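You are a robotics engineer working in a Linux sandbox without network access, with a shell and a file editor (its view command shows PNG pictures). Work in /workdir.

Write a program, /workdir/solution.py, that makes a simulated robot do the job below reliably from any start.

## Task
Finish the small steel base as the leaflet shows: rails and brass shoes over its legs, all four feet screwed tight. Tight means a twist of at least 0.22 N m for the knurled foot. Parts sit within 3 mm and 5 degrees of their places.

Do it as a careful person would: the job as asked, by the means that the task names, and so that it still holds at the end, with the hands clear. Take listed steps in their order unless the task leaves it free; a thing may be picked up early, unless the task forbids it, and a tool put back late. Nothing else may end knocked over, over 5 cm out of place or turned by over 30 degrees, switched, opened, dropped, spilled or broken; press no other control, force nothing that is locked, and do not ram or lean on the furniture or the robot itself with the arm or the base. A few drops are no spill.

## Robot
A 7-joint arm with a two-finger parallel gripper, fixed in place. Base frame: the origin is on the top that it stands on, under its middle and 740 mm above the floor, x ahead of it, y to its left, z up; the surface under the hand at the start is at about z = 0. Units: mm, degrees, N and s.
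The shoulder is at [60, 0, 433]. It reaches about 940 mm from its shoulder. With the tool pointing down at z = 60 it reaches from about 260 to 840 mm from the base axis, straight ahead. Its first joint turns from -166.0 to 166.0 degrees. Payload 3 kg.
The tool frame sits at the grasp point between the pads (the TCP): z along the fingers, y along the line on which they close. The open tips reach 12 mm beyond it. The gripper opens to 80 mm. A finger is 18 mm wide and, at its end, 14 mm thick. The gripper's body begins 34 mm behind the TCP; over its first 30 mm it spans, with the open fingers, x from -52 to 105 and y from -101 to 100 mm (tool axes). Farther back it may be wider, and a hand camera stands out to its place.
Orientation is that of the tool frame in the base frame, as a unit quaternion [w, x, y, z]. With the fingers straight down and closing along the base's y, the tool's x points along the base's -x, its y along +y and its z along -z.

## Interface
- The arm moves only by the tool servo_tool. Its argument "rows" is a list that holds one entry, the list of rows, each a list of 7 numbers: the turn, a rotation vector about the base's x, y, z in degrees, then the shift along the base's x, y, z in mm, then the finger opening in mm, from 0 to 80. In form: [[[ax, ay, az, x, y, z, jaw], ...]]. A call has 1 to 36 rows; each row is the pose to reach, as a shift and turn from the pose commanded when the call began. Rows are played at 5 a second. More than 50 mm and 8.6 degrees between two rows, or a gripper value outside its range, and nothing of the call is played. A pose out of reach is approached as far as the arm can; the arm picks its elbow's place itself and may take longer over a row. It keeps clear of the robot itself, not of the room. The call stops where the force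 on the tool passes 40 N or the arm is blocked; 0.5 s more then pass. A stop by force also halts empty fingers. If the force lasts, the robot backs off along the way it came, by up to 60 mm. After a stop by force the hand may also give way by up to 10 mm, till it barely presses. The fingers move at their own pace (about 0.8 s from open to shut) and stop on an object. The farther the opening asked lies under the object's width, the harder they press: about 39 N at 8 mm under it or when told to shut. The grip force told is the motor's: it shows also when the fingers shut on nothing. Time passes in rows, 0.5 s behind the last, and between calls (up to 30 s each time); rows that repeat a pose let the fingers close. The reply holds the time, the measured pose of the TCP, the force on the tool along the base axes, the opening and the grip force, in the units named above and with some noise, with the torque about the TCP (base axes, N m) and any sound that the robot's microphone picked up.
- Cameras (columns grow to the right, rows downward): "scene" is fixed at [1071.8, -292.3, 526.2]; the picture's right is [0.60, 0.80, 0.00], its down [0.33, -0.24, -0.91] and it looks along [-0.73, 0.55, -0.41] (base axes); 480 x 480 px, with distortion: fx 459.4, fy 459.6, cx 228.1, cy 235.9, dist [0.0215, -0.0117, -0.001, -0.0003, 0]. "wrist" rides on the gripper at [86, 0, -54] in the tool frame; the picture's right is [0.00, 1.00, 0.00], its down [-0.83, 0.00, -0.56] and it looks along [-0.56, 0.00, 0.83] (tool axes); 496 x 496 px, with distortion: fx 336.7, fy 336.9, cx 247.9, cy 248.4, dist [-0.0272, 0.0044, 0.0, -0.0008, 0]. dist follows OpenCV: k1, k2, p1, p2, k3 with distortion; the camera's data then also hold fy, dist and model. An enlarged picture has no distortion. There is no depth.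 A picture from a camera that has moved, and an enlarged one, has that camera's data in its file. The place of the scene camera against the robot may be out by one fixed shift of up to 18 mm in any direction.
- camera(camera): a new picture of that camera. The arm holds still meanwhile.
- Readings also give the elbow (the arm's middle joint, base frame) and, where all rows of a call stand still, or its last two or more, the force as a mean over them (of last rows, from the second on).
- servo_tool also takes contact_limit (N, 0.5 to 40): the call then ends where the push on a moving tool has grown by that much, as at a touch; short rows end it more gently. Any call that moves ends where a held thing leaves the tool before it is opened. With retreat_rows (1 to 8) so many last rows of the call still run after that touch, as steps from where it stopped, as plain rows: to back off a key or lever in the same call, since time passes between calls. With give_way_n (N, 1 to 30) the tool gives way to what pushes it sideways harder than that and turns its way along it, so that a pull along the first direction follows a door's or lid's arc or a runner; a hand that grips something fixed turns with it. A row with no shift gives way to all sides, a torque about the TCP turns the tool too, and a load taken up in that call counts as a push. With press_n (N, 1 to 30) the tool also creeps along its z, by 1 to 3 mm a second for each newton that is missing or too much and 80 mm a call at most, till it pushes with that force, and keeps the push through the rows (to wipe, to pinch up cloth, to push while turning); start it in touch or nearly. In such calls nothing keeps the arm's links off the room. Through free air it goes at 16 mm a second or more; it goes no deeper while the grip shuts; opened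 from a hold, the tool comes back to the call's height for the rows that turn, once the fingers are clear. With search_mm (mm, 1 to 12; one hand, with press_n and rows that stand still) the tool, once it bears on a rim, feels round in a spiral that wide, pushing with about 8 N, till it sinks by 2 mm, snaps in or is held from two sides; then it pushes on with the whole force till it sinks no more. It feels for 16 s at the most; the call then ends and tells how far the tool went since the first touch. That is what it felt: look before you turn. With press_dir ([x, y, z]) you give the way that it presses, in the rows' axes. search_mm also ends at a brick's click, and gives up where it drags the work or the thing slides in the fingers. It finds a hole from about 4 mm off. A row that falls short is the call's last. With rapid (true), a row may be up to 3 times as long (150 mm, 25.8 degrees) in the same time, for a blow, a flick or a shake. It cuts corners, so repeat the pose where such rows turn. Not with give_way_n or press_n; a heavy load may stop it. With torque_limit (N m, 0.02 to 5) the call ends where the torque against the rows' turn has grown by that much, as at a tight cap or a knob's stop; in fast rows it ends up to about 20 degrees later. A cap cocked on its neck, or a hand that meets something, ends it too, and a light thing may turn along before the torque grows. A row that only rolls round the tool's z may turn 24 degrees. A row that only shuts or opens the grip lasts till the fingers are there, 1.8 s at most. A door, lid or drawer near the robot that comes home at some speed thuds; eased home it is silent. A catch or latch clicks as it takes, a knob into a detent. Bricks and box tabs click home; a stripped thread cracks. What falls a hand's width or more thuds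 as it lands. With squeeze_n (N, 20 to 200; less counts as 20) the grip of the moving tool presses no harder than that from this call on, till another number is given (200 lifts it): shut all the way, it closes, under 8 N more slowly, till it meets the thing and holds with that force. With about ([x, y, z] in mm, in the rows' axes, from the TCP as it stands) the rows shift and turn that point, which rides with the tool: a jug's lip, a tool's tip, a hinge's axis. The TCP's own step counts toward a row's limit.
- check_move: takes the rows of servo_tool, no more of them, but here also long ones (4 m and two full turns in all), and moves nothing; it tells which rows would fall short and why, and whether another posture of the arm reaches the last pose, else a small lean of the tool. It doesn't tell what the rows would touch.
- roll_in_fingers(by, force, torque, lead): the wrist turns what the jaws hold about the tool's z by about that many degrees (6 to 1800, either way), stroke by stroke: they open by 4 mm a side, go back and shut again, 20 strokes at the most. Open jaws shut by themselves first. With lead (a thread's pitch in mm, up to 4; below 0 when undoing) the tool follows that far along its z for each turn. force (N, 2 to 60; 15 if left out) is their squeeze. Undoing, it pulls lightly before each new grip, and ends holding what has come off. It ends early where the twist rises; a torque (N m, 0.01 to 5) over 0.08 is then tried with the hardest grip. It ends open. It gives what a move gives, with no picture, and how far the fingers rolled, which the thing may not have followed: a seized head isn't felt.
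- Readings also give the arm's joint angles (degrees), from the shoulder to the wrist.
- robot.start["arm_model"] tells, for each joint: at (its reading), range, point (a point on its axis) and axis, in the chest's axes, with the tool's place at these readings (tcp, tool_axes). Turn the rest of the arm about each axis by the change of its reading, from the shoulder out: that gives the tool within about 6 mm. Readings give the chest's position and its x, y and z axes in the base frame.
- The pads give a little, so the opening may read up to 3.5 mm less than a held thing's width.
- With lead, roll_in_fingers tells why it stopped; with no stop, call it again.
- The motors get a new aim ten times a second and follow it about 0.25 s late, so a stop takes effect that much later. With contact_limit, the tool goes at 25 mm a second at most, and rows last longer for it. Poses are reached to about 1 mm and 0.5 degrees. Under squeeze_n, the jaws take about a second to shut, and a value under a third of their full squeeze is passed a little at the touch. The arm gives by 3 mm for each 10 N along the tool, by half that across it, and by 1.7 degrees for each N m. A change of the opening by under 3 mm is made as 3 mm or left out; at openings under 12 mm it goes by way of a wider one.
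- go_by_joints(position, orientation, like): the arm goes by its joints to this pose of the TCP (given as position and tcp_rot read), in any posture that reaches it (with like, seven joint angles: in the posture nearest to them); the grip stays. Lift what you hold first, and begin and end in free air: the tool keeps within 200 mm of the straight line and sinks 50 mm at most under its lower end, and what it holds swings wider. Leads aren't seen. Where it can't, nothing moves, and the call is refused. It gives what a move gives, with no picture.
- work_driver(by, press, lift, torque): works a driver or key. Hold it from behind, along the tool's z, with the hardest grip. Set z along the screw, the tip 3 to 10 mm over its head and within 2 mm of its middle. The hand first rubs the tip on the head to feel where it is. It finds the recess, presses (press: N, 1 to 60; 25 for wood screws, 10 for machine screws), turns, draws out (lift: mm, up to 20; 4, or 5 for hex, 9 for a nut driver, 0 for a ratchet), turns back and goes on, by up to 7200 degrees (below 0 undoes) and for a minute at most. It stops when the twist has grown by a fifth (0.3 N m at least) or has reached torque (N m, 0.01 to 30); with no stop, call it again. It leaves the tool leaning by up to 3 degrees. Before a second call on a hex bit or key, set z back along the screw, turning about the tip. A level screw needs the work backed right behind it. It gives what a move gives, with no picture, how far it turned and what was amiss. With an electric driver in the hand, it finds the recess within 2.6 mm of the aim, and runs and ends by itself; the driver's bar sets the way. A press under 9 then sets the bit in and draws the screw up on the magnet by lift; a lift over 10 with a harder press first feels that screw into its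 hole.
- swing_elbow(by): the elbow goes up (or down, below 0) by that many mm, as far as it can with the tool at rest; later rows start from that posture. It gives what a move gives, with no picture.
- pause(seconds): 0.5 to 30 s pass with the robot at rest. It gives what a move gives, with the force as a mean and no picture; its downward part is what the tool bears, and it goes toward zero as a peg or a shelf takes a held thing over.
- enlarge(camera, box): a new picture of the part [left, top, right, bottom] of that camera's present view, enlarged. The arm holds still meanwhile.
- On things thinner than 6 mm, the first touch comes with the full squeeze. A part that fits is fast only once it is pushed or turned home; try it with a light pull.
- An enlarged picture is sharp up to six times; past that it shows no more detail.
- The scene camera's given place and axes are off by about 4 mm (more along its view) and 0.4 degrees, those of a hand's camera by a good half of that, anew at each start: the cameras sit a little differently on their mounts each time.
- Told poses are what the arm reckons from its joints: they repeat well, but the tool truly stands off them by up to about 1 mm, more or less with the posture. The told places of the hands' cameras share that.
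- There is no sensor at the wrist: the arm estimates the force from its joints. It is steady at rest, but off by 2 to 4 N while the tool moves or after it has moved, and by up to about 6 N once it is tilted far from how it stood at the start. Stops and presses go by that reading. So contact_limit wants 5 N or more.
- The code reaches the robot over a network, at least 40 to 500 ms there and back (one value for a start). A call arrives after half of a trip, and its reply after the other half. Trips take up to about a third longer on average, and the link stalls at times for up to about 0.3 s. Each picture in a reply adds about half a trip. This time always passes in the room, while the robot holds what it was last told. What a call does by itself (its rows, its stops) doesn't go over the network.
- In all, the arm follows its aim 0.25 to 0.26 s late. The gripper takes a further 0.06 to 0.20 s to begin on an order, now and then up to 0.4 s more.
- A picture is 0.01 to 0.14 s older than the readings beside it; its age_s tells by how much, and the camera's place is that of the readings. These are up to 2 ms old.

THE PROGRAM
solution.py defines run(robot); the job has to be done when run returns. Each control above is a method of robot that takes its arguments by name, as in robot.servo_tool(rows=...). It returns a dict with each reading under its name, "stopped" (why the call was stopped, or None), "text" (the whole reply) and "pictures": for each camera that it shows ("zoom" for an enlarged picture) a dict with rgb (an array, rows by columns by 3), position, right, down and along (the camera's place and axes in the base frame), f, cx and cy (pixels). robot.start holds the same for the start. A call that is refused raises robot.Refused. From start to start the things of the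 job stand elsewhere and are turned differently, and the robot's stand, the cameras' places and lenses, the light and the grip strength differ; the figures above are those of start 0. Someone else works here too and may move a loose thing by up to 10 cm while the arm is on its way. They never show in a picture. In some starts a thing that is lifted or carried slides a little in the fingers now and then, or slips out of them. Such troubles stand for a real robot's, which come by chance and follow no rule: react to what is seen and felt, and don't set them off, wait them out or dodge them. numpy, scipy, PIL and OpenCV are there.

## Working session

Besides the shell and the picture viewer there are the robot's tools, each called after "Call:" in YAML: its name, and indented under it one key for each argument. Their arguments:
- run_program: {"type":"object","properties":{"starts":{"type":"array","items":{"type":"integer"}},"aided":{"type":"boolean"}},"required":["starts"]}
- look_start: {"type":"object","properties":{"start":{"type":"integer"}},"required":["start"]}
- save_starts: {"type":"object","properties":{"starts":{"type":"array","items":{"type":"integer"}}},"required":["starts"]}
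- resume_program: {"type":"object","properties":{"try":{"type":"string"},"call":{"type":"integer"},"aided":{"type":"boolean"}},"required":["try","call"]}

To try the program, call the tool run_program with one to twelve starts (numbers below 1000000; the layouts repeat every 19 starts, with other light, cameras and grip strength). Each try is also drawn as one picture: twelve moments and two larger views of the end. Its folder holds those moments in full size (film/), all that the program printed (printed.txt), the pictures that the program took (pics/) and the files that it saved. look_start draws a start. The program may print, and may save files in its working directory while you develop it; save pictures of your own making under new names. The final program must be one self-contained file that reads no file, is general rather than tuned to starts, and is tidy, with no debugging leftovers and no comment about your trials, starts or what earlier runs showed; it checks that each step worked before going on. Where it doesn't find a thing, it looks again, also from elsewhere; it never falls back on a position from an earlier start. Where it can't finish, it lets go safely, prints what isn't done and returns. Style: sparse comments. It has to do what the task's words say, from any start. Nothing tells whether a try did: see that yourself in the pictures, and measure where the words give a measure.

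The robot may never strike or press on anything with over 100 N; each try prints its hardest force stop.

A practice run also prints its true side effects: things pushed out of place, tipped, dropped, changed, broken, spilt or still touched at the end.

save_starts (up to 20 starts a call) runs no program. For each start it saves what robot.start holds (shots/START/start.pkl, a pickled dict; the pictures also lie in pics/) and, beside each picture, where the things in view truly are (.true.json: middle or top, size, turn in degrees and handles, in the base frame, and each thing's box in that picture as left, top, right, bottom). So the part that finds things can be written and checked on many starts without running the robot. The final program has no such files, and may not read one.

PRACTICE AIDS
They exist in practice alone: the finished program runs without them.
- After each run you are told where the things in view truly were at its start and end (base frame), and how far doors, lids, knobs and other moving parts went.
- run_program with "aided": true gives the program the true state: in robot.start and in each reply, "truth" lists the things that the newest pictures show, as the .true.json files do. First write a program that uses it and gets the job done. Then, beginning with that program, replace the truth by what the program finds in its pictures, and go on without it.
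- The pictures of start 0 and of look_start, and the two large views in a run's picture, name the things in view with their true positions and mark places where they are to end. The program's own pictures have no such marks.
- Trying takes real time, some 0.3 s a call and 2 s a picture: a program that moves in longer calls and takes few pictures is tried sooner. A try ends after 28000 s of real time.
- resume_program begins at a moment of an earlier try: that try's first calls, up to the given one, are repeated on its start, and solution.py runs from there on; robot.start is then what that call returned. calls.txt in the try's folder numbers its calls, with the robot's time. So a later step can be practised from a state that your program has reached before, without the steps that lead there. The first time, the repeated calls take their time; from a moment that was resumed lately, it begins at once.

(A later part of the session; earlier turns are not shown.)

```bash
cd /workdir/dev; cat p1_vision.py dbg.py full.sh ed.py lg.py off.py
```

```text
# ---------------------------------------------------------------- seeing

class View:
    """A picture and its camera; mount corrects the camera's told turn and place."""

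    def __init__(self, picture, mount=np.zeros(6), fingers=()):
        self.picture, self.fingers = picture, list(fingers)
        self.rgb = np.asarray(picture["rgb"], np.float32)
        self.size = self.rgb.shape[0]
        told = Rot.from_matrix(np.array([picture[k] for k in ("right", "down", "along")]).T)
        self.pose = Pose(picture["position"], told) * Pose(mount[3:], Rot.from_rotvec(mount[:3], degrees=True))
        self.eye, self.axes = self.pose.p, self.pose.R.as_matrix()
        self.f = np.array([picture["f"], picture.get("fy", picture["f"])])
        self.centre = np.array([picture["cx"], picture["cy"]])
        self.dist = picture.get("dist")

    @functools.lru_cache(8)
    def smooth(self, blur):
        return cv2.GaussianBlur(np.log(self.rgb + 40.0), (0, 0), blur)

    def project(self, points):
        c = (np.asarray(points, float) - self.eye) @ self.axes
        x, y = (np.clip(c[..., i] / np.maximum(c[..., 2], 1.0), -1.5, 1.5) for i in (0, 1))
        if self.dist is not None:
            k1, k2, p1, p2, k3 = self.dist
            r2 = x * x + y * y
            k = 1 + r2 * (k1 + r2 * (k2 + r2 * k3))
            x, y = x * k + 2 * p1 * x * y + p2 * (r2 + 2 * x * x), y * k + p1 * (r2 + 2 * y * y) + 2 * p2 * x * y
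        return np.stack([x, y], -1) * self.f + self.centre

    def scale(self, point):
        """Pixels per mm at this point."""
        return self.f[0] / max((point - self.eye) @ self.axes[:, 2], 1.0)

    def shows(self, points, margin=2):
        uv = self.project(points)
        return ((uv > margin) & (uv < self.size - 1 - margin)).all(-1)

    def ground(self, z):
        """Where the middle of the view meets this height."""
        return self.eye + self.axes[:, 2] * (z - self.eye[2]) / min(self.axes[2, 2], -0.3) * [1, 1, 0] + UP * (z - self.eye[2])


def sample(image, uv):
    uv = uv.astype(np.float32)
    return cv2.remap(image, uv[..., 0], uv[..., 1], cv2.INTER_LINEAR, borderMode=cv2.BORDER_REPLICATE)


def tones(rgb):
    """Log brightness, redness and blueness: light and colour cast only shift them."""
    c = np.log(rgb + 8.0)
    return np.stack([c.mean(-1), c[..., 0] - c[..., 1], c[..., 2] - c[..., 1]], -1)


class Plan:
    """A picture redrawn from straight above, true to scale at one height, less what the solids hide."""

    def __init__(self, view, centre, half, step, solids=()):
        self.step, self.corner = step, np.array([centre[0] - half, centre[1] - half, centre[2]], float)
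        self.eye, n = view.eye, int(2 * half / step) + 1
        points = self.point(np.stack(np.meshgrid(np.arange(n), np.arange(n)), -1))
        blur = 0.4 * step * view.scale(np.asarray(centre, float))
        rgb = cv2.GaussianBlur(view.rgb, (0, 0), blur) if 0.6 < blur < 12 else view.rgb
        self.rgb, self.in_view = sample(rgb, view.project(points)), view.shows(points)
        self.seen = self.in_view & ~self.shade(solids)

    def point(self, cells):
        cells = np.asarray(cells, float) * self.step
        return self.corner + np.concatenate([cells, 0 * cells[..., :1]], -1)

    def cells(self, points):
        return np.rint((points - self.corner)[:, :2] / self.step).astype(np.int32)

    def flatten(self, points):
        """Where the lines of sight through the points meet this height."""
        drop = np.maximum(self.eye[2] - points[:, 2:], 10.0)
        return self.eye + (points - self.eye) * (self.eye[2] - self.corner[2]) / drop

    def shade(self, solids):
        mask = np.zeros(self.in_view.shape, np.uint8)
        for solid in solids:
            points = solid.skin(solid.half[0] / 2 if solid.is_round else 1e4)
            if points[:, 2].max() > self.corner[2] + 3:
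                points[:, 2] = np.maximum(points[:, 2], self.corner[2])
                cv2.fillConvexPoly(mask, cv2.convexHull(self.cells(self.flatten(points))), 1)
        return mask > 0

    def grain(self):
        """The direction of the edges, as a vector at twice their angle."""
        c = np.log(self.rgb + 25.0)
        gx, gy = (cv2.Sobel(c, cv2.CV_32F, *d, scale=1 / 8) for d in ((1, 0), (0, 1)))
        a, b = (gx * gx - gy * gy).sum(-1), (2 * gx * gy).sum(-1)
        return (np.dstack([a, b]) * (self.seen / (np.hypot(a, b) + 0.003))[..., None]).astype(np.float32)

    def stamp(self, points, weights):
        cells = np.rint(points[:, :2] / self.step).astype(int)
        r = np.abs(cells).max() + 1
        stamp = np.zeros((2 * r + 1, 2 * r + 1), np.float32)
        np.add.at(stamp, (cells[:, 1] + r, cells[:, 0] + r), weights)
        return stamp

    def match(self, points, tangents):
        """How well the outline lies on edges when it is shifted to each cell."""
        twice, weight = 2 * np.arctan2(tangents[:, 1], tangents[:, 0]), np.hypot(*tangents[:, :2].T)
        return sum(cv2.filter2D(self.grain[..., i], -1, self.stamp(points, -f(twice) * weight / weight.sum()),
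                                borderType=cv2.BORDER_CONSTANT) for i, f in enumerate((np.cos, np.sin)))

    def peaks(self, kind, table=None, ease=1.0):
        """Places where the outline and the tint of the kind's top both fit, the best first."""
        if table is not None:
            tint = (kind.tint(*np.moveaxis(tones(self.rgb) - table, -1, 0)) * self.seen).astype(np.float32)
            area = np.vstack([kind.face, kind.around])
            weights = np.repeat([1 / len(kind.face), -1 / len(kind.around)], [len(kind.face), len(kind.around)])
        best, turn = np.full(self.seen.shape, -1.0, np.float32), np.zeros(self.seen.shape)
        for yaw in kind.yaws:
            score = self.match(*map(rz(yaw).apply, kind.edges))
            if table is not None:
                score += cv2.filter2D(tint, -1, self.stamp(rz(yaw).apply(area), weights), borderType=cv2.BORDER_CONSTANT)
            turn[score > best] = yaw
            best = np.maximum(best, score)
        k = 2 * int(kind.apart / self.step) + 1
        rows, cols = np.nonzero((best >= cv2.dilate(best, np.ones((k, k)))) & (best > ease * kind.least))
        return [Pose(self.point([c, r]), rz(turn[r, c])) for r, c in sorted(zip(rows, cols), key=lambda i: -best[i])]

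    def align(self, kind, pose, doubt):
        """Shifts the pose to where its whole outline fits best. Gives how well, and the pose."""
        points, tangents = kind.outline(pose.inv()(self.eye))
        points, ahead = self.flatten(pose(points)), self.flatten(pose(points + 0.2 * tangents))
        n, k = len(self.seen) // 2, int(doubt / self.step)
        score = cv2.GaussianBlur(self.match(points - self.point([n, n]), ahead - points), (0, 0), 0.7)
        score = score[n - k:n + k + 1, n - k:n + k + 1]
        row, col = np.unravel_index(score.argmax(), score.shape)
        nearer = (self.eye[2] - pose(kind.middle)[2]) / (self.eye[2] - self.corner[2])
        return score.max(), pose + np.array([col - k, row - k, 0]) * self.step * nearer


def line(a, b, step=1.5):
    a, b = np.array(a, float), np.array(b, float)
    n = max(int(norm(b - a) / step), 2)
    return a + np.outer(np.linspace(0, 1, n), b - a), np.tile((b - a) / norm(b - a), (n, 1))


def join(*edges):
    return tuple(np.vstack(e) for e in zip(*edges))


def rectangle(length, width, x=0.0, y=0.0, z=0.0, step=1.5, trim=2.0):
    a, b = length / 2, width / 2
    return join(*(line((x + trim - a, y + s * b, z), (x + a - trim, y + s * b, z), step) for s in (-1, 1)),
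                *(line((x + s * a, y + trim - b, z), (x + s * a, y + b - trim, z), step) for s in (-1, 1)))


def circle(radius, x=0.0, y=0.0, z=0.0, n=40):
    t = np.arange(n) * 2 * np.pi / n
    return np.c_[x + radius * np.cos(t), y + radius * np.sin(t), z + 0 * t], np.c_[-np.sin(t), np.cos(t), 0 * t]


def patch(length, width, step=4.0):
    x, y = (np.linspace(-s / 2, s / 2, int(s / step) + 2) for s in (length, width))
    return np.array([[a, b, 0.0] for a in x for b in y])


def crests(view, points, tangents, reach, fewest):
    """Looks reach mm, or fewest pixels, to both sides of an outline for edges that run along it.

    Gives for each point its normal in the picture and its weight, then the steps (px) and the slopes across it.
    """
    uv, scale = view.project(points), view.scale(points.mean(0))
    t = view.project(points + 0.2 * tangents) - uv
    length = np.linalg.norm(t, axis=1, keepdims=True) + 1e-9
    t /= length
    normals, steps = np.c_[-t[:, 1], t[:, 0]], np.linspace(-1, 1, 41) * max(reach * scale, fewest)
    spacing = steps[1] - steps[0]
    image = view.smooth(round(max(1.0, 0.9 * spacing), 1))

    def slopes(uv):
        along = np.linspace(-1, 1, 5) * max(0.4 * scale, 2.0)
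        profile = np.mean([sample(image, (uv + a * t)[:, None] + steps[:, None] * normals[:, None]) for a in along], 0)
        return np.linalg.norm(np.gradient(profile, axis=1), axis=2) * max(1.5, spacing) / spacing

    slope, grain = slopes(uv), np.median(slopes(np.random.default_rng(0).uniform(0, view.size, uv.shape)))
    crest = np.pad((slope[:, 1:-1] >= slope[:, :-2]) & (slope[:, 1:-1] > slope[:, 2:]), ((0, 0), (1, 1)))
    return normals, length[:, 0] / (0.2 * scale), steps, slope, crest, grain


def visible(view, outline, pose, solids):
    points, tangents = outline(pose.inv()(view.eye))
    keep = view.shows(pose(points), 4) & ~hidden(view.eye, pose(points), [*solids, *view.fingers])
    return points[keep], pose.R.apply(tangents[keep])


def support(view, outline, pose, solids=(), give=0.45):
    """The share of the outline that lies on sharp edges, for each direction in the picture."""
    points, tangents = visible(view, outline, pose, solids)
    if len(points) < 12:
        return np.zeros(8)
    normals, weight, steps, slope, crest, grain = crests(view, pose(points), tangents, 4 * give, 9)
    near = np.abs(steps) < give * view.scale(pose(points).mean(0)) + 0.8
    k = int(max(5 / (steps[1] - steps[0]), 4))
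    flanks = np.lib.stride_tricks.sliding_window_view(np.pad(slope, ((0, 0), (k, k)), "edge"), k + 1, 1).min(2)
    found = np.clip(((slope - 2.0 * np.maximum(flanks[:, k:], flanks[:, :-k]) - 1.5 * grain) * crest)[:, near].max(1) / 0.012, 0, 1)
    weight = weight[:, None] * (normals @ circle(1, n=16)[0][:8, :2].T) ** 2
    return found @ weight / (weight.sum(0) + 0.5)


def fit(view, outline, pose, slack, reaches, solids=(), give=0.45):
    """Moves the pose till its outline lies on the picture's edges. Gives the least share found, and the pose.

    slack: how far it may shift (mm) and turn (degrees) along its own axes; reaches: how far edges are sought.
    """
    slack, x = np.array(slack, float), np.zeros(6)

    def moved(x):
        return pose * Pose(x[:3] * slack[:3], Rot.from_rotvec(x[3:] * slack[3:], degrees=True))

    for reach in reaches:
        own, tangents = visible(view, outline, moved(x), solids)
        if len(own) < 12:
            return 0.0, pose
        points, n = moved(x)(own), np.arange(len(own))
        normals, weight, steps, slope, crest, grain = crests(view, points, tangents, reach, 4)
        i = 1 + np.argmax((crest * np.sqrt(np.maximum(slope - 2 * grain, 0)) * np.exp(-(steps / steps[-1]) ** 2))[:, 1:-1], axis=1)
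        left, mid, right = slope[n, i - 1], slope[n, i], slope[n, i + 1]
        uv, scale = view.project(points), view.scale(points.mean(0))
        offset = (steps[i] + (steps[1] - steps[0]) * np.clip(0.5 * (left - right) / (left - 2 * mid + right - 1e-9), -1, 1)) / scale
        jac = np.array([((view.project(moved(x + d)(own)) - uv) * normals).sum(1) for d in np.eye(6) * 0.01]).T / (0.01 * scale)
        weight = weight * np.clip((mid - 2.2 * grain) / 0.02, 0, 1) * crest[n, i] * 30 / (weight.sum() * (0.25 * reach) ** 2)
        step = np.zeros(6)
        for width in np.geomspace(0.6, 0.2, 6) * reach:
            trust = weight / (1 + ((offset - jac @ step) / max(width, 0.7 / scale)) ** 2) ** 2
            step = np.linalg.solve(jac.T @ (jac * trust[:, None]) + np.eye(6), jac.T @ (trust * offset) - x)
        x = x + step
    return support(view, outline, moved(x), solids, give).min(), moved(x)


def best_of(fits):
    return max(fits, key=lambda f: f[0])


def box_edges(size, radius, eye):
    """The edges of a box with rounded edges, its top at z = 0, as seen from the eye."""
    core, middle, edges = size / 2 - radius, -UP * size[2] / 2, []
    for along, signs in itertools.product(range(3), itertools.product((-1, 1), repeat=2)):
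        u, (a, b) = np.eye(3)[along], np.eye(3)[[along - 1, along - 2]] * np.array(signs)[:, None]
        centre = middle + core * (a + b)
        out = np.cross(u, eye - centre)
        out *= np.sign(out @ (a + b)) / (norm(out) + 1e-9)
        faces = [side for side in (a, b) if (eye - centre) @ side > radius]
        if len(faces) == 2:
            front = max(faces, key=lambda side: (eye - centre) @ side)
            out = (a + b + front) / np.sqrt(5)
        if faces:
            points, tangents = line(*(centre + radius * out + s * u * (core - 1) for s in (-1, 1)), 1.0)
            edges.append((points, tangents * (0.5 if len(faces) == 2 or (eye - centre) @ faces[0] < 0.5 * norm(eye) else 1)))
    return join(*edges)


def turned_edges(profile, eye, n):
    """The outline of a convex turned shape, given by radii and heights from the top down, as seen from the eye."""
    corners = np.array([(0, profile[0][1]), *profile, (0, profile[-1][1])], float)
    edges = []
    for before, (r, z), after in zip(corners, corners[1:], corners[2:]):
        points, tangents = circle(r, z=z, n=n)
        out, up = points[:, :2] @ eye[:2] / r - r, eye[2] - z
        faces = [dr * up - dz * out > 0 for dr, dz in ((r, z) - before, after - (r, z))]
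        edges.append((points[faces[0] != faces[1]], tangents[faces[0] != faces[1]]))
        if after[0] == r and norm(eye[:2]) > max(r, 0.25 * abs(up)):
            for side in (-1, 1):
                p = rz(bearing(eye) + side * np.degrees(np.arccos(r / norm(eye[:2])))).apply([r, 0, 0])
                edges.append(line(p + UP * z, p + UP * after[1], 1.3))
    return join(*edges)


def foot_outline(eye):
    edges, others = [], []
    for profile, n in (([(16.5, 0), (18, -2), (18, -14)], 80), ([(8.5, -16), (8.5, -20)], 36),
                       ([(3.7, -21), (3.7, -33.5), (2.9, -35)], 18)):
        points, tangents = turned_edges(profile, eye, n)
        rays = points[:, None] + np.linspace(1, 45, 30)[:, None] * ((eye - points) / norm(eye))[:, None]
        keep = ~np.any([s.distance(rays).min(1) < 0.5 for s in others] or [np.zeros(len(points))], axis=0)
        edges.append((points[keep], tangents[keep]))
        others.append(Solid(profile[1][0], profile[1][0], (profile[-1][1], profile[0][1]), is_round=True))
    return join(*edges)


def shoe_outline(eye):
    edges, height, aside = [box_edges(SHOE.size, 1.3, eye)], SHOE.size[2], norm(eye[:2])
    if eye[2] > 0.2 * aside:
        edges.append(circle(4.87, n=60))
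    if -height - eye[2] > 0.2 * aside:
        edges.append(rectangle(25.4, 25.4, z=-height, step=2.0))
    return join(*edges)


def soft(x):
    return np.clip(0.5 + x, 0.0, 1.0)


class Kind:
    """A sort of thing. Its frame lies in the middle of its top face, with x along its length.

    edges, face and tint describe its top; rests lists how it can lie: its tilt and the height of its middle.
    """

    def __init__(self, name, size, edges, tint=None, yaws=(0,), least=1.0, step=2.0, apart=16.0, holes=(), face=None,
                 outline=None, rests=None, middle=None):
        self.name, self.size, self.edges, self.tint, self.yaws = name, np.array(size, float), edges, tint, yaws
        self.least, self.step, self.apart, self.outline = least, step, apart, outline or (lambda eye: edges)
        self.middle, self.rests = -UP * (middle or size[2] / 2), rests or [(0, size[2] / 2)]
        self.face = patch(size[0] - 6, size[1] - 6) if face is None else face
        self.around = rectangle(size[0] + 12, size[1] + 12, step=4)[0]
        for x, width in holes:
            self.face = self.face[np.abs(self.face - [x, 0, 0]).max(1) > width / 2 + 2]
            self.around = np.vstack([self.around, patch(width - 5, width - 5, 3) + [x, 0, 0]])

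    def lying(self, xy, yaw, tilt, height):
        return Pose([xy[0], xy[1], height], rz(yaw) * ry(tilt)) * Pose(-self.middle)


def rail_outline(span, upper, lower, eye):
    """upper and lower are the weights of the two edges of a wall that is in view."""
    edges, drop = [], 13 / (max(eye[2], 1) + 13)
    for x, half, facing in ((0, (span / 2 + 28, 22), 1), (span / 2, (13, 13), -1), (-span / 2, (13, 13), -1)):
        for out in np.array([[1, 0, 0], [-1, 0, 0], [0, 1, 0], [0, -1, 0]]):
            middle, along = [x, 0, -0.55] + out * [*half, 0], np.cross(UP, out) * [half[0] - 1.5, half[1] - 1.5, 0]
            points, tangents = line(middle - along, middle + along, 1.0 if facing < 0 or out[0] else 2.5)
            wall = facing * (eye - middle) @ out * drop > 0.7
            edges.append((points, tangents * (upper if wall else 1)))
            if wall:
                through = np.abs(points + (eye - points) * drop - [x, 0, 0])[:, :2].max(1) < (12.3 if facing < 0 else 1e4)
                edges.append((points[through] - 12.9 * UP, tangents[through] * lower))
    return join(*edges)


def rail(name, span, weights, tint):
    holes = [(s * span / 2, 26) for s in (-1, 1)]
    edges = join(rectangle(span + 55.6, 43.6), *(rectangle(w, w, x, step=0.8) for x, w in holes))
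    return Kind(name, (span + 56, 44, 14), edges, tint, range(0, 180, 3), 0.85, 2.5, 30, holes,
                outline=functools.partial(rail_outline, span, *weights))


LONG = rail("long walnut rail", SPAN_X, (0.35, 1.0),
            lambda light, red, blue: soft(-5 * light - 1.2) * soft(20 * red - 0.8) * soft(10 * blue + 2))
SHORT = rail("short maple rail", SPAN_Y, (1.0, 0.25),
             lambda light, red, blue: np.clip(2 * light - 5 * blue, -0.4, 1.2) * soft(10 * blue + 3))
SHOE = Kind("brass shoe", (29.95, 29.95, 34.6), join(rectangle(29.8, 29.8, step=1), circle(4.87, n=60)),
            lambda light, red, blue: np.maximum(soft(-8 * blue - 1.4), soft(6 * light - 1.8)),
            range(0, 90, 10), 1.1, 1.5, holes=[(0, 8)], outline=shoe_outline, rests=[(0, 17.3), (90, 15), (180, 17.3)])
FOOT = Kind("foot", (36, 36, 35), circle(17.5),
            lambda light, red, blue: 2 * soft(-6 * light - 1.2) * soft(20 * blue - 2) * soft(20 * red + 3.4),
            face=join(circle(5, n=8), circle(10, n=16), circle(14, n=16))[0], least=1.2,
            outline=foot_outline, rests=[(0, 27), (96, 18), (180, 8)], middle=8)
RACK = Kind("rack", (240, 40, 19), rectangle(240, 40), lambda light, red, blue: soft(-15 * red - 2.4),
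            range(0, 180, 4), 1.0, 3.0, 100)
BASE = Kind("base", (274, 184, LEG_TOP),
            join(*(line((-105, s * y, 0), (105, s * y, 0)) for s in (-1, 1) for y in (69, 91)),
                 *(line((s * x, -60, 0), (s * x, 60, 0)) for s in (-1, 1) for x in (114, 136))),
            yaws=range(0, 180, 3), least=0.45, apart=60)
RING = Kind("ring", (13, 13, 1), join(circle(6.5), circle(4.15)), least=0.4, step=0.4, apart=5)
BORE = Kind("shoe's bore", (10, 10, 1), circle(4.87, n=60), least=0.35, step=0.4, apart=5)
RAILS = (LONG, SHORT)




import pickle as _pk, time as _time
np.set_printoptions(suppress=True,linewidth=250,precision=2)
_LOG=[];_CALLS=[];_NOTES=[]
def note(*a): _NOTES.append(f"{SPY.n} t={SPY.last['t']:.0f} c={_time.process_time():.0f} "+' '.join(map(str,a)))
_print=print
class _Abort(BaseException): pass
_MAXT=5
def print(*a):
    note('PRINT',*a); _print(*a)
    if sum('looking again' in n for n in _NOTES)==_MAXT and 'looking again' in str(a): Job.finish=lambda s:None; raise _Abort
class _Spy:
    def __init__(s,r): s.r=r; s.start=r.start; s.Refused=r.Refused; s.n=0; s.last=r.start; s.truth={}
    def __getattr__(s,name):
        f=getattr(s.r,name)
        def g(**kw):
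            rep=f(**kw); s.n+=1
            if 'position' in rep: s.last=rep
            for p in rep.get('pictures',{}).values():
                _LOG.append(dict(p,rgb=cv2.imencode('.jpg',p['rgb'],[1,97])[1],n=s.n,tag='wide' if name=='camera' else 'zoom',truth=rep.get('truth'),tcp=s.last['position'],quat=s.last['tcp_rot'],opening=s.last['opening']))
            if rep.get('stopped') and 'as much as was asked' not in rep['stopped'] and name=='servo_tool': note('STOPPED',rep['stopped'])
            if any(k.startswith(('sound','heard')) for k in rep): note('SOUND',[(k,v) for k,v in rep.items() if k.startswith(('sound','heard'))])
            _CALLS.append(f"{s.n} {name} { {k:v for k,v in kw.items() if k!='rows'} } rows={len(kw['rows'][0]) if 'rows' in kw else ''} | "+' ; '.join(l for l in rep['text'].split('\n') if not l.startswith(('chest','elbow','joints allow'))))
            return rep
        return g
_run=run
def run(robot):
    global SPY
    SPY=_Spy(robot); t0=_time.time()
    try: _run(SPY)
    except _Abort: pass
    finally:
        note('real',round(_time.time()-t0))
        _pk.dump(_LOG,open('log.pkl','wb')); open('spy.txt','w').write('\n'.join(_CALLS)); open('notes.txt','w').write('\n'.join(_NOTES)+'\n')
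#!/bin/bash
cd /workdir/dev; ./mk.sh p0_head.py p1_vision.py p2_arm.py p3_room.py p4_plan.py p5_job.py "$@"
def sub(f,a,b,n=1):
    s=open('/workdir/dev/'+f).read(); assert s.count(a)>=1,(f,a); open('/workdir/dev/'+f,'w').write(s.replace(a,b) if n==0 else s.replace(a,b,n))
def cut(f,a,b,new):
    s=open('/workdir/dev/'+f).read(); i=s.index(a); j=s.index(b,i) if b else len(s); open('/workdir/dev/'+f,'w').write(s[:i]+new+s[j:])
from ds import *
import cv2,sys
def log(run):
    L=pickle.load(open(glob.glob(f'/workdir/runs/{run}')[0]+'/log.pkl','rb'))
    for p in L: p['rgb']=cv2.imdecode(p['rgb'],1)
    return {p['n']:p for p in L}
def tile(ims,cols=3,size=496,out='/workdir/dev/a.png'):
    ims=[cv2.resize(np.ascontiguousarray(i[...,::-1]),(size,size),interpolation=cv2.INTER_AREA) for i in ims]
    while len(ims)%cols: ims.append(ims[0]*0)
    cv2.imwrite(out,np.vstack([np.hstack(ims[i:i+cols]) for i in range(0,len(ims),cols)]))
def label(im,t):
    im=np.ascontiguousarray(im).copy(); cv2.putText(im,str(t),(4,18),0,0.6,(255,0,0),2); return im
if __name__=='__main__':
    L=log(sys.argv[1]); tile([label(L[int(n)]['rgb'],n) for n in sys.argv[4:]],int(sys.argv[2]),int(sys.argv[3]))
# offline planner test on true layouts
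from ds import *
import maps,sys,time
g=lib('p0_head.py','p1_vision.py','p2_arm.py','p3_room.py','p4_plan.py','p5_job.py'); g['note']=lambda *a:None; globals().update(g)
np.set_printoptions(suppress=True,linewidth=200,precision=0)
class R:
    def __init__(s,n): s.start=pickle.load(open(f'/workdir/shots/{n}/start.pkl','rb'))
def world(s):
    job=Job(R(s)); room=job.room; b=BASES[s]; room.base=Pose([b[0],b[1],140],rz(b[2])); room.fixed+=[Solid(*r,room.base) for r in BEHIND]; room.rack=room.base*Pose([215,-165,-121])
    ij=np.stack(np.meshgrid(np.arange(361),np.arange(361)),-1)*5+room.CORNER; q=room.base.inv()(np.c_[ij.reshape(-1,2),np.zeros(361*361)]).reshape(361,361,3)
    room.table=(q[...,1]>-420)&(q[...,1]<300)&(np.abs(q[...,0])<650)&~((q[...,1]>153)&(q[...,0]<-90))
    for t in maps.truth(s):
        K={'long':LONG,'shor':SHORT,'bras':SHOE,'knur':FOOT}.get(t['name'][:4])
        if K:
            tilt=t['tilt']; P=Pose(t['centre'],rz(t['yaw'])*ry(tilt))*Pose([0,0,K.size[2]/2])
            p=Part(K,P)
            if all(norm(p.middle-o.middle)>10 for o in room.loose): room.loose.append(p)
    if s==18: room.loose+=[Part(SHOE,Pose([177,188,34.6],rz(25))),Part(FOOT,Pose([175,90,35]))]
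    return job
if __name__=='__main__':
  for s in map(int,sys.argv[1:]):
    job=world(s); room=job.room; pl=job.planner; out=[]
    for K in SLOTS:
        n=0
        while room.parts(K) and room.open_slots(K) and n<8:
            n+=1; t0=time.time(); gs=[x for x in map(pl.grasp,room.parts(K)) if x]
            if gs:
                c,G=min(gs,key=lambda x:x[0]); i=pl.seat(K,G.grip,K.size[1]+10)[1][0]; room.filled.add((K,i)); room.loose.remove(G.part)
                out.append(f"{K.name[:2]}{c:.0f}/t{slant(-(G.part.pose*G.grip).axis(2)):.0f}{'j%d'%(G.jaw-K.size[1]) if G.jaw-K.size[1]<13 else ''}{'L' if len(G.lifts)>2 else ''}"+(f"[{time.time()-t0:.0f}s]" if time.time()-t0>4 else ''))
            else:
                def pick(G): job.held,job.grip=G.part,G.grip; return True
                def set_down(lean,**w):
                    p=job.held; T=pl.berth(p,job.grip,lean,**w); p.pose=T*job.grip.inv(); job.held=None
                    if lean==TIPPING: p.pose=p.kind.lying(p.middle,bearing(p.pose.axis(2)),*p.kind.rests[1])
                    out.append(f"MOVE {p.kind.name[:2]} {lean} {p.middle}")
                def drag(p,pose,shift): p.pose=p.pose+shift*.9; out.append(f"DRAG t{slant(-pose.axis(2)):.0f} sp{job.arm.spare(pose):.0f} {shift}")
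                job.pick,job.set_down,job.drag,job.survey=pick,set_down,drag,lambda *k:None
                try: job.make_way(K); out.append(f"[{time.time()-t0:.0f}s]")
                except Trouble as e: out.append(f"FAIL {K.name} {[p.middle for p in room.parts(K)]}"); break
    print(s,' '.join(out),flush=True)
```

```bash
cd /workdir; sed -n '429,447p' runs/016_start4/spy.txt | cut -c1-900; echo; sed -n '528,537p' runs/016_start2/spy.txt | cut -c1-900; echo; sed -n '357,365p' runs/016_start10/spy.txt | cut -c1-900; ls -la runs/016_start*/notes.txt; ls -la --time-style=full-iso runs/016_start4 runs/016_start2 | head -40
```

```text
429 enlarge {'camera': 'wrist', 'box': [183, 168, 307, 292]} rows= | 3.99 times; it has an f, cx and cy of its own
430 servo_tool {} rows=6 | t: 910.0 ; position: [374.9, -53.9, 216.4] ; tcp_rot: [0.0, 0.086, 0.996, -0.002] ; wrist_force: [-3.0, 1.2, -0.1] ; mean force: [-2.62, 1.17, -0.17] ; moment: [-0.18, -0.34, -0.16] ; opening: 52.4 ; finger_force: 0.0 ; joint angles: [-7.6, -9.9, -2.5, 170.6, -1.9, 19.4, 1.5]
431 enlarge {'camera': 'wrist', 'box': [174, 191, 318, 335]} rows= | 3.43 times; it has an f, cx and cy of its own
432 servo_tool {} rows=2 | t: 911.5 ; position: [375.8, -54.5, 187.8] ; tcp_rot: [-0.001, 0.086, 0.996, -0.002] ; wrist_force: [-0.4, 1.3, -0.9] ; moment: [-0.31, -0.04, -0.03] ; opening: 52.4 ; finger_force: 0.1 ; joint angles: [-7.4, -2.4, -2.7, 169.9, -1.4, 12.5, 1.1]
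433 servo_tool {'contact_limit': 7} rows=11 | t: 914.3 ; position: [375.8, -54.6, 162.8] ; tcp_rot: [-0.001, 0.086, 0.996, -0.002] ; wrist_force: [-1.2, -0.5, 0.6] ; moment: [-0.13, -0.12, 0.1] ; opening: 52.4 ; finger_force: 0.1 ; joint angles: [-7.3, 4.4, -2.3, 169.0, -0.2, 6.6, 0.3]
434 roll_in_fingers {'force': 15, 'by': 1800, 'lead': 1.25, 'torque': 0.45} rows= | t: 984.7 ; position: [371.0, -53.3, 159.9] ; tcp_rot: [-0.004, 0.999, -0.043, 0.002] ; wrist_force: [-1.5, -0.1, -1.6] ; mean force: [-1.47, -0.18, -1.59] ; moment: [-0.17, -0.03, 0.09] ; opening: 52.6 ; finger_force: 0.0 ; joint angles: [90.2, 51.0, -76.4, 161.5, 88.6, 49.4, 118.7] ; fingers rolled: 870.0 ; strokes: 7
435 servo_tool {} rows=5 | t: 986.3 ; position: [372.6, -55.0, 182.1] ; tcp_rot: [-0.009, 0.999, -0.033, 0.006] ; wrist_force: [-1.3, -0.8, -0.2] ; moment: [-0.06, -0.04, -0.06] ; opening: 52.6 ; finger_force: 0.0 ; joint angles: [94.9, 55.7, -82.8, 162.7, 86.6, 55.9, 118.9] ; out of reach, approached as far as the arm can: row 3 (row 3: joint 7 at its end (1 is at the shoulder); short by 8.0 mm and 1.0 degrees)
436 servo_tool {} rows=2 | t: 987.4 ; position: [372.5, -55.1, 182.2] ; tcp_rot: [-0.01, 0.999, -0.033, 0.008] ; wrist_force: [-0.7, -1.4, 0.4] ; mean force: [-0.67, -1.41, 0.38] ; moment: [0.04, 0.05, -0.15] ; opening: 52.6 ; finger_force: 0.0 ; joint angles: [94.8, 55.6, -82.9, 162.8, 86.7, 55.9, 118.7]
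437 servo_tool {} rows=14 | t: 989.1 ; position: [374.4, -55.6, 195.9] ; tcp_rot: [-0.01, 0.999, -0.03, 0.008] ; wrist_force: [-1.1, -0.3, -2.1] ; moment: [-0.04, -0.03, -0.13] ; opening: 52.6 ; finger_force: 0.1 ; joint angles: [98.2, 73.5, -85.3, 163.0, 91.0, 73.5, 119.0] ; out of reach, approached as far as the arm can: row 5 (row 5: joint 7 at its end (1 is at the shoulder); short by 6.0 mm and 1.0 degrees)
438 servo_tool {} rows=22 | t: 990.4 ; position: [379.9, -53.8, 220.1] ; tcp_rot: [-0.009, 1.0, -0.015, 0.025] ; wrist_force: [-1.7, 1.5, -1.0] ; moment: [-0.18, -0.21, 0.05] ; opening: 79.5 ; finger_force: 0.0 ; joint angles: [100.6, 70.0, -90.8, 163.8, 86.7, 70.6, 118.5] ; out of reach, approached as far as the arm can: row 3 (row 3: joint 7 at its end (1 is at the shoulder); short by 17.0 mm and 1.0 degrees)
439 servo_tool {} rows=2 | t: 991.5 ; position: [379.9, -53.8, 220.0] ; tcp_rot: [-0.009, 1.0, -0.015, 0.025] ; wrist_force: [-1.7, 1.5, -1.0] ; mean force: [-1.65, 1.51, -0.99] ; moment: [-0.18, -0.2, 0.06] ; opening: 79.5 ; finger_force: 0.0 ; joint angles: [100.6, 70.0, -90.7, 163.8, 86.7, 70.6, 118.5]
440 servo_tool {} rows=6 | t: 993.4 ; position: [380.2, -54.3, 249.4] ; tcp_rot: [-0.009, 1.0, -0.016, 0.025] ; wrist_force: [-0.3, -0.2, -0.2] ; moment: [-0.13, 0.04, -0.08] ; opening: 79.5 ; finger_force: 0.0 ; joint angles: [100.1, 95.7, -94.2, 163.7, 90.7, 96.3, 118.7]
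441 servo_tool {} rows=20 | t: 995.2 ; position: [397.1, -43.2, 339.1] ; tcp_rot: [-0.001, 0.997, -0.004, 0.079] ; wrist_force: [-1.7, 0.1, -0.7] ; moment: [-0.23, -0.01, 0.11] ; opening: 79.5 ; finger_force: 0.1 ; joint angles: [98.6, 98.5, -111.0, 161.3, 81.0, 100.7, 118.9] ; out of reach, approached as far as the arm can: row 5 (row 5: joint 2, 7 at its end (1 is at the shoulder); short by 11.0 mm and 1.0 degrees)
442 servo_tool {} rows=2 | t: 996.2 ; position: [397.0, -43.2, 338.3] ; tcp_rot: [-0.002, 0.997, -0.003, 0.079] ; wrist_force: [0.0, -0.4, -0.9] ; mean force: [-0.01, -0.4, -0.95] ; moment: [-0.2, 0.11, 0.21] ; opening: 79.5 ; finger_force: 0.0 ; joint angles: [98.5, 98.5, -110.9, 161.3, 81.1, 100.7, 118.8]
443 servo_tool {} rows=1 | t: 997.1 ; position: [397.0, -43.2, 338.3] ; tcp_rot: [-0.002, 0.997, -0.003, 0.079] ; wrist_force: [0.0, -0.4, -0.9] ; mean force: [-0.01, -0.4, -0.95] ; moment: [-0.2, 0.09, 0.21] ; opening: 79.5 ; finger_force: 0.1 ; joint angles: [98.5, 98.5, -110.9, 161.3, 81.1, 100.7, 118.8]
444 servo_tool {} rows=17 | t: 999.0 ; position: [418.1, -26.1, 450.6] ; tcp_rot: [0.0, 0.989, 0.01, 0.148] ; wrist_force: [-0.9, -0.1, -1.6] ; moment: [-0.18, -0.04, -0.17] ; opening: 79.5 ; finger_force: 0.1 ; joint angles: [91.6, 98.8, -128.9, 153.2, 74.0, 106.9, 119.0] ; out of reach, approached as far as the arm can: row 6 (row 6: joint 2, 7 at its end (1 is at the shoulder); short by 42.0 mm and 3.0 degrees)
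445 servo_tool {} rows=2 | t: 1000.1 ; position: [418.1, -26.2, 450.4] ; tcp_rot: [0.0, 0.989, 0.01, 0.148] ; wrist_force: [-1.0, -0.1, -1.7] ; mean force: [-0.93, -0.1, -1.66] ; moment: [-0.19, -0.02, -0.16] ; opening: 79.5 ; finger_force: 0.1 ; joint angles: [91.6, 98.8, -128.9, 153.2, 74.0, 106.9, 119.0]
446 servo_tool {} rows=1 | t: 1001.0 ; position: [418.1, -26.2, 450.4] ; tcp_rot: [0.0, 0.989, 0.01, 0.148] ; wrist_force: [-0.9, -0.1, -1.6] ; mean force: [-0.93, -0.1, -1.65] ; moment: [-0.18, -0.02, -0.16] ; opening: 79.5 ; finger_force: 0.0 ; joint angles: [91.6, 98.8, -128.9, 153.2, 74.0, 106.9, 119.0]
447 servo_tool {} rows=13 | t: 1002.7 ; position: [436.9, -8.0, 559.2] ; tcp_rot: [0.001, 0.977, 0.022, 0.211] ; wrist_force: [-1.1, -0.9, 1.0] ; moment: [-0.2, 0.05, -0.07] ; opening: 79.5 ; finger_force: 0.0 ; joint angles: [78.4, 98.8, -143.3, 141.3, 75.3, 118.1, 118.9] ; out of reach, approached as far as the arm can: row 5 (row 5: joint 2, 7 at its end (1 is at the shoulder); short by 33.0 mm and 2.0 degrees)

528 enlarge {'camera': 'wrist', 'box': [180, 185, 322, 327]} rows= | 3.48 times; it has an f, cx and cy of its own
529 servo_tool {} rows=2 | t: 1083.5 ; position: [173.9, 298.9, 189.0] ; tcp_rot: [0.0, -0.568, 0.823, -0.001] ; wrist_force: [-0.1, -0.9, 0.8] ; moment: [0.21, -0.1, -0.05] ; opening: 52.5 ; finger_force: 0.0 ; joint angles: [67.6, -2.7, 1.5, 170.0, -0.2, 12.8, 0.2]
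530 servo_tool {'contact_limit': 7} rows=11 | t: 1086.4 ; position: [173.6, 298.7, 164.2] ; tcp_rot: [0.0, -0.568, 0.823, -0.001] ; wrist_force: [0.7, 0.6, -0.2] ; moment: [-0.02, -0.07, -0.07] ; opening: 52.5 ; finger_force: 0.0 ; joint angles: [67.4, 3.9, 1.4, 169.2, -1.8, 7.0, 1.3]
531 roll_in_fingers {'force': 15, 'by': 1800, 'lead': 1.25, 'torque': 0.45} rows= | t: 1152.1 ; position: [165.8, 295.4, 161.0] ; tcp_rot: [-0.001, 0.356, 0.935, 0.001] ; wrist_force: [-1.1, 0.7, -0.6] ; mean force: [-0.21, 0.58, -1.33] ; moment: [0.08, -0.06, 0.05] ; opening: 53.5 ; finger_force: 0.1 ; joint angles: [64.6, 4.3, 4.8, 170.1, -2.6, 5.5, 113.7] ; fingers rolled: 1010.0 ; strokes: 7
532 servo_tool {} rows=5 | t: 1153.8 ; position: [166.0, 295.3, 206.4] ; tcp_rot: [-0.001, 0.356, 0.935, 0.001] ; wrist_force: [0.4, 0.0, -1.5] ; moment: [0.11, -0.16, 0.01] ; opening: 53.5 ; finger_force: 0.0 ; joint angles: [64.6, -8.2, 6.7, 171.5, 3.8, 16.5, 109.3]
533 servo_tool {} rows=4 | t: 1155.5 ; position: [171.4, 310.3, 304.8] ; tcp_rot: [-0.001, 0.355, 0.935, 0.0] ; wrist_force: [0.8, -0.6, 0.2] ; moment: [0.13, 0.15, -0.12] ; opening: 53.5 ; finger_force: 0.0 ; joint angles: [65.6, -27.0, 5.4, 166.7, 4.0, 40.1, 109.0]
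534 servo_tool {} rows=23 | t: 1160.8 ; position: [178.1, 308.5, 304.8] ; tcp_rot: [0.0, -0.568, 0.823, 0.002] ; wrist_force: [-1.0, 0.0, 0.6] ; moment: [0.15, -0.1, -0.1] ; opening: 53.5 ; finger_force: 0.1 ; joint angles: [83.7, -27.7, -17.2, 166.5, -11.9, 40.6, 8.3]
535 servo_tool {} rows=6 | t: 1162.7 ; position: [174.7, 298.4, 217.2] ; tcp_rot: [0.0, -0.567, 0.824, 0.002] ; wrist_force: [0.2, 0.5, -0.3] ; mean force: [0.35, 0.53, -0.55] ; moment: [0.01, -0.12, 0.02] ; opening: 53.5 ; finger_force: 0.0 ; joint angles: [84.8, -10.6, -18.9, 170.6, -9.7, 19.5, 6.3]
536 enlarge {'camera': 'wrist', 'box': [180, 185, 324, 329]} rows= | 3.44 times; it has an f, cx and cy of its own
537 servo_tool {} rows=2 | t: 1164.2 ; position: [174.7, 298.4, 217.2] ; tcp_rot: [0.0, -0.567, 0.824, 0.002] ; wrist_force: [0.3, 0.5, -0.3] ; mean force: [0.24, 0.47, -0.33] ; moment: [0.0, -0.1, 0.03] ; opening: 53.5 ; finger_force: 0.1 ; joint angles: [84.8, -10.6, -18.9, 170.6, -9.7, 19.5, 6.3]

357 enlarge {'camera': 'wrist', 'box': [170, 186, 322, 338]} rows= | 3.25 times; it has an f, cx and cy of its own
358 servo_tool {} rows=2 | t: 738.1 ; position: [402.9, 129.7, 186.9] ; tcp_rot: [0.0, -0.181, 0.984, 0.001] ; wrist_force: [0.9, -0.5, 0.0] ; moment: [-0.03, 0.14, 0.04] ; opening: 52.4 ; finger_force: 0.2 ; joint angles: [29.2, 3.3, -8.0, 161.9, 2.2, 14.8, -1.7]
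359 servo_tool {'contact_limit': 7} rows=11 | t: 741.0 ; position: [402.9, 129.3, 161.4] ; tcp_rot: [0.0, -0.181, 0.984, 0.001] ; wrist_force: [-0.1, -1.2, -0.1] ; moment: [0.06, -0.08, 0.18] ; opening: 52.4 ; finger_force: 0.1 ; joint angles: [28.1, 9.0, -6.0, 161.0, 5.9, 10.0, -4.4]
360 roll_in_fingers {'force': 15, 'by': 1800, 'lead': 1.25, 'torque': 0.45} rows= | t: 807.3 ; position: [402.2, 128.3, 156.8] ; tcp_rot: [0.001, 0.907, 0.422, -0.004] ; wrist_force: [0.7, -1.2, -0.6] ; mean force: [0.67, -1.14, -0.58] ; moment: [0.07, 0.15, 0.07] ; opening: 53.6 ; finger_force: 0.1 ; joint angles: [71.6, 15.1, -40.9, 158.1, 42.8, 14.6, 119.9] ; fingers rolled: 1050.0 ; strokes: 7
361 servo_tool {} rows=5 | t: 809.0 ; position: [402.4, 128.0, 202.4] ; tcp_rot: [0.0, 0.907, 0.422, -0.004] ; wrist_force: [-1.7, 0.0, 0.3] ; moment: [-0.07, -0.24, -0.08] ; opening: 53.6 ; finger_force: 0.0 ; joint angles: [114.2, 18.4, -83.6, 159.1, 45.1, 26.2, 119.0]
362 servo_tool {} rows=2 | t: 810.4 ; position: [402.5, 128.1, 202.2] ; tcp_rot: [0.001, 0.907, 0.422, -0.004] ; wrist_force: [-1.7, 0.1, 0.3] ; mean force: [-1.7, 0.05, 0.3] ; moment: [-0.08, -0.24, -0.08] ; opening: 53.6 ; finger_force: 0.2 ; joint angles: [114.1, 18.4, -83.4, 159.1, 45.1, 26.2, 119.0]
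363 servo_tool {} rows=5 | t: 812.0 ; position: [402.0, 128.5, 226.6] ; tcp_rot: [0.0, 0.907, 0.422, -0.004] ; wrist_force: [-1.0, -1.0, -1.4] ; moment: [0.03, -0.04, -0.02] ; opening: 53.6 ; finger_force: 0.2 ; joint angles: [125.3, 28.2, -94.2, 158.4, 52.4, 36.6, 114.2]
364 servo_tool {} rows=2 | t: 813.2 ; position: [402.1, 128.5, 226.6] ; tcp_rot: [0.0, 0.907, 0.422, -0.004] ; wrist_force: [-1.0, -1.0, -1.4] ; mean force: [-1.02, -1.06, -1.35] ; moment: [0.03, -0.04, -0.02] ; opening: 53.6 ; finger_force: 0.0 ; joint angles: [125.2, 28.2, -94.1, 158.4, 52.3, 36.5, 114.2]
365 servo_tool {} rows=5 | t: 814.9 ; position: [402.1, 128.1, 250.3] ; tcp_rot: [0.001, 0.907, 0.422, -0.004] ; wrist_force: [-0.6, 0.1, -1.3] ; moment: [-0.06, -0.21, -0.08] ; opening: 53.6 ; finger_force: 0.1 ; joint angles: [129.1, 39.3, -98.9, 157.5, 57.8, 47.7, 110.4]
-rw-r--r-- 1 agent agent 10741 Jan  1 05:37 runs/016_start10/notes.txt
-rw-r--r-- 1 agent agent 18712 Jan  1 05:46 runs/016_start2/notes.txt
-rw-r--r-- 1 agent agent 12638 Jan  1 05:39 runs/016_start4/notes.txt
runs/016_start2:
total 20088
drwxr-xr-x  4 agent agent     4096 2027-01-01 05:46:23.363168200 +0000 .
drwxr-xr-x 34 agent agent     4096 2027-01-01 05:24:42.475120654 +0000 ..
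-rw-r--r--  1 agent agent    12573 1970-01-01 00:00:00.000000000 +0000 calls.txt
drwxr-xr-x  2 agent agent     4096 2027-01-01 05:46:23.155168193 +0000 film
-rw-r--r--  1 agent agent  1121896 1970-01-01 00:00:00.000000000 +0000 film.png
-rw-r--r--  1 agent agent 19155777 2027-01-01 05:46:02.519167438 +0000 log.pkl
-rw-r--r--  1 agent agent    18712 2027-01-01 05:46:02.521401048 +0000 notes.txt
drwxr-xr-x  2 agent agent    20480 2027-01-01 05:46:02.425808673 +0000 pics
-rw-r--r--  1 agent agent      231 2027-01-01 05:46:02.479167437 +0000 printed.txt
-rw-r--r--  1 agent agent    83310 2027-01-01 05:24:42.108372706 +0000 solution.py
-rw-r--r--  1 agent agent   127941 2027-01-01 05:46:02.521310758 +0000 spy.txt

runs/016_start4:
total 12608
drwxr-xr-x  4 agent agent     4096 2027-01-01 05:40:12.439154643 +0000 .
drwxr-xr-x 34 agent agent     4096 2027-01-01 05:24:42.475120654 +0000 ..
-rw-r--r--  1 agent agent     9723 1970-01-01 00:00:00.000000000 +0000 calls.txt
drwxr-xr-x  2 agent agent     4096 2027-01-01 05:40:10.939154588 +0000 film
-rw-r--r--  1 agent agent  1075453 1970-01-01 00:00:00.000000000 +0000 film.png
-rw-r--r--  1 agent agent 11577423 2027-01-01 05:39:51.955153895 +0000 log.pkl
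-rw-r--r--  1 agent agent    12638 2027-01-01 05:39:51.961839135 +0000 notes.txt
drwxr-xr-x  2 agent agent    12288 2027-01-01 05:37:58.082345642 +0000 pics
-rw-r--r--  1 agent agent      250 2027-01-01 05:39:51.941717336 +0000 printed.txt
-rw-r--r--  1 agent agent    83310 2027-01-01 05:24:42.481418424 +0000 solution.py
-rw-r--r--  1 agent agent   107755 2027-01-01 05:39:51.961750325 +0000 spy.txt
```

```bash
cd /workdir/dev
cat ds.py mk.sh v1.py why.py; cat maps.py | head -40
```

```text
import pickle,glob,numpy as np
BASES={0:(300,375,0),1:(548.5,17.7,-135),2:(300,375,0),3:(300,375,0),4:(500,25,180),5:(500,-175,180),6:(618.7,88.4,-135),7:(548,159.1,-135),8:(548,88.4,-135),9:(400,375,0),10:(548,159.1,-135),11:(400,375,0),12:(548,159.1,-135),13:(500,-175,180),14:(548,159.1,-135),15:(400,375,0),16:(300.5,-406.6,135),17:(618.7,88.4,-135),18:(548,159.1,-135)}
def load(pat):
    for d in sorted(glob.glob('/workdir/runs/'+pat),key=lambda d:int(d.split('start')[1])):
        s=int(d.split('start')[1]); L=pickle.load(open(d+'/log.pkl','rb'))
        T={}
        for p in L:
            for t in p.get('truth') or []: T[(t['name'],tuple(t['centre']))]=t
        yield s,L,list(T.values())
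def lib(*parts):
    g={}
    for p in parts: exec(compile(open('/workdir/dev/'+p).read(),p,'exec'),g)
    return g
#!/bin/bash
cd /workdir/dev; cat "$@" dbg.py > ../solution.py; python3 -m py_compile ../solution.py
from lg import *
g=lib('p0_head.py','p1_vision.py','p2_arm.py','p3_room.py','p4_plan.py','p5_job.py'); g['note']=lambda *a:None; globals().update(g)
np.set_printoptions(suppress=True,linewidth=200,precision=2)
def tcp(p): w,x,y,z=p['quat']; return Pose(p['tcp'],Rot.from_quat([x,y,z,w]))
def view_of(p,mount): return View(p,np.array(mount),fingers(p['opening'],tcp(p)))
def draw(view,kind,pose,im=None,col=(0,255,0),up=1):
    if im is None: im=cv2.resize(view.rgb.astype(np.uint8),None,fx=up,fy=up,interpolation=cv2.INTER_CUBIC)
    pts=pose(kind.outline(pose.inv()(view.eye))[0])
    for u,v in (view.project(pts)+.5)*up-.5:
        if 0<=u<im.shape[1]-1 and 0<=v<im.shape[0]-1: cv2.circle(im,(int(round(u)),int(round(v))),1,col,-1)
    return im
def crop(im,c,h):
    u,v=np.clip(c,h,im.shape[0]-h).astype(int); return im[v-h:v+h,u-h:u+h]
if __name__=='__main__':
    L=log('015_start4'); M=[-0.07,-0.21,0.05,0.62,-1.33,-4.63]; ims=[]
    for n,xy,yaw in ((54,(508,173),-153),(55,(567,165),-125),(66,(567,165),-125)):
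        view=view_of(L[n],M); kind=SHOE; mid=np.array([*xy,17.3]); plan=Plan(view,mid,55,1.0)
        for tilt,height in kind.rests:
            yaws=range(0,360,15) if 0<tilt<180 else range(0,90,10)
            sc,start=max((plan.align(kind,kind.lying(mid,y,tilt,height),16) for y in yaws),key=lambda a:a[0])
            upward=np.abs(start.R.inv().apply(UP))
            found,share=fit([view],kind.outline,start,(*(3-2*upward),*(4*upward)),(2.5,1.2,.7))
            ims.append(label(crop(draw(view,kind,found,up=4),view.project(mid)*4,280),f'{n} {tilt} {sc:.2f} {share:.2f}'))
    tile(ims,3,400)
from off import *
import collections
def why(s,xy,stage):
    job=world(s); room=job.room; pl=job.planner; arm=job.arm
    part=min(room.loose,key=lambda p:norm(p.middle[:2]-xy))
    for K in list(SLOTS)[:stage]:
        room.filled|={(K,i) for i in range(len(SLOTS[K]))}; room.loose=[p for p in room.loose if p.kind is not K]
    room.loose=[part]
    C=collections.Counter(); solids=room.solids(part); best=-99
    for c,pose,w,fits in pl.holds(part):
        way=pl.approach(pose)
        if min(map(arm.spare,way))<0: C['reach%d'%int(np.argmin(list(map(arm.spare,way))))]+=1; continue
        r=pl.clearance(way[::-1],w+9,solids,own=part.solids()); best=max(best,r)
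        if r<4.5: C['hand']+=1; continue
        if pl.clearance(arm.arc(arm.above(way[0]),way[0]),w+9,solids)<4.5: C['arc']+=1; continue
        if not pl.lifts(part,pose,w,solids): C['lift']+=1; continue
        if not fits: C['reloc']+=1; continue
        if not pl.seat(part.kind,part.pose.inv()*pose,w+10): C['seat']+=1; continue
        C['ok']+=1
    print(s,part.kind.name,part.middle,round(part.lean),'stage',stage,dict(C),'best room',round(best,1))
if __name__=='__main__':
  for a in ((1,(255,-42),3),(3,(179,225),3),(5,(215,41),3),(7,(231,119),3),(8,(273,85),3),(13,(293,-61),3),(16,(302,-104),3),(17,(321,96),3),(0,(246,240),2),(0,(246,240),0),(16,(460,-343),2),(18,(407,21),1),(18,(407,21),0),(14,(165,119),2),(18,(175,90),3),(18,(177,188),2)): why(*a)
from ds import *
import cv2,json,sys
def truth(s):
    T={}
    for f in glob.glob(f'/workdir/shots/{s}/pics/*.true.json'):
        d=json.load(open(f)); d=d if isinstance(d,list) else d.get('things',d)
        for t in d: T[(t['name'],tuple(t['centre']))]=t
    for _,L,TT in load(f'00[78]_start{s}'):
        for t in TT: T[(t['name'],tuple(t['centre']))]=t
    return list(T.values())
if __name__=='__main__':
    ims=[]
    for s in map(int,sys.argv[1:]):
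        im=np.full((520,480,3),255,np.uint8); k=0.36
        P=lambda x,y:(int(100+x*k),int(260-y*k))
        def box(c,l,w,yaw,col,th=1):
            a=np.radians(yaw); R=np.array([[np.cos(a),-np.sin(a)],[np.sin(a),np.cos(a)]])
            pts=np.array([P(*(c[:2]+R@[i*l/2,j*w/2])) for i,j in((1,1),(1,-1),(-1,-1),(-1,1))]); cv2.polylines(im,[pts],True,col,th); return R
        box(np.array([-20,46]),340,342,0,(0,0,0)); cv2.circle(im,P(60,0),int(776*k),(200,200,200)); cv2.circle(im,P(60,0),int(200*k),(200,200,200))
        b=BASES[s]; R=box(np.array(b[:2]),274,184,b[2],(90,90,90),2)
        box(np.array(b[:2])+R@[215,-165],240,40,b[2],(0,150,0))
        for t in truth(s):
            c=np.array(t['centre']); n=t['name']
            if 'long' in n: box(c,306,44,t['yaw'],(20,50,120),2)
            elif 'short' in n: box(c,216,44,t['yaw'],(0,180,230),2)
            elif 'shoe' in n: box(c,30,30,t['yaw'],(0,100,255),2)
            elif 'foot' in n: cv2.circle(im,P(*c[:2]),6,(255,0,0) if t['tilt']>20 else (0,0,0),-1)
            if t.get('tilt',0) and 'foot' not in n: print(s,t)
        cv2.putText(im,str(s),(4,20),0,0.7,(0,0,255),2); ims.append(im)
    while len(ims)%4: ims.append(ims[0]*0)
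    cv2.imwrite('a.png',np.vstack([np.hstack(ims[i:i+4]) for i in range(0,len(ims),4)]))
```

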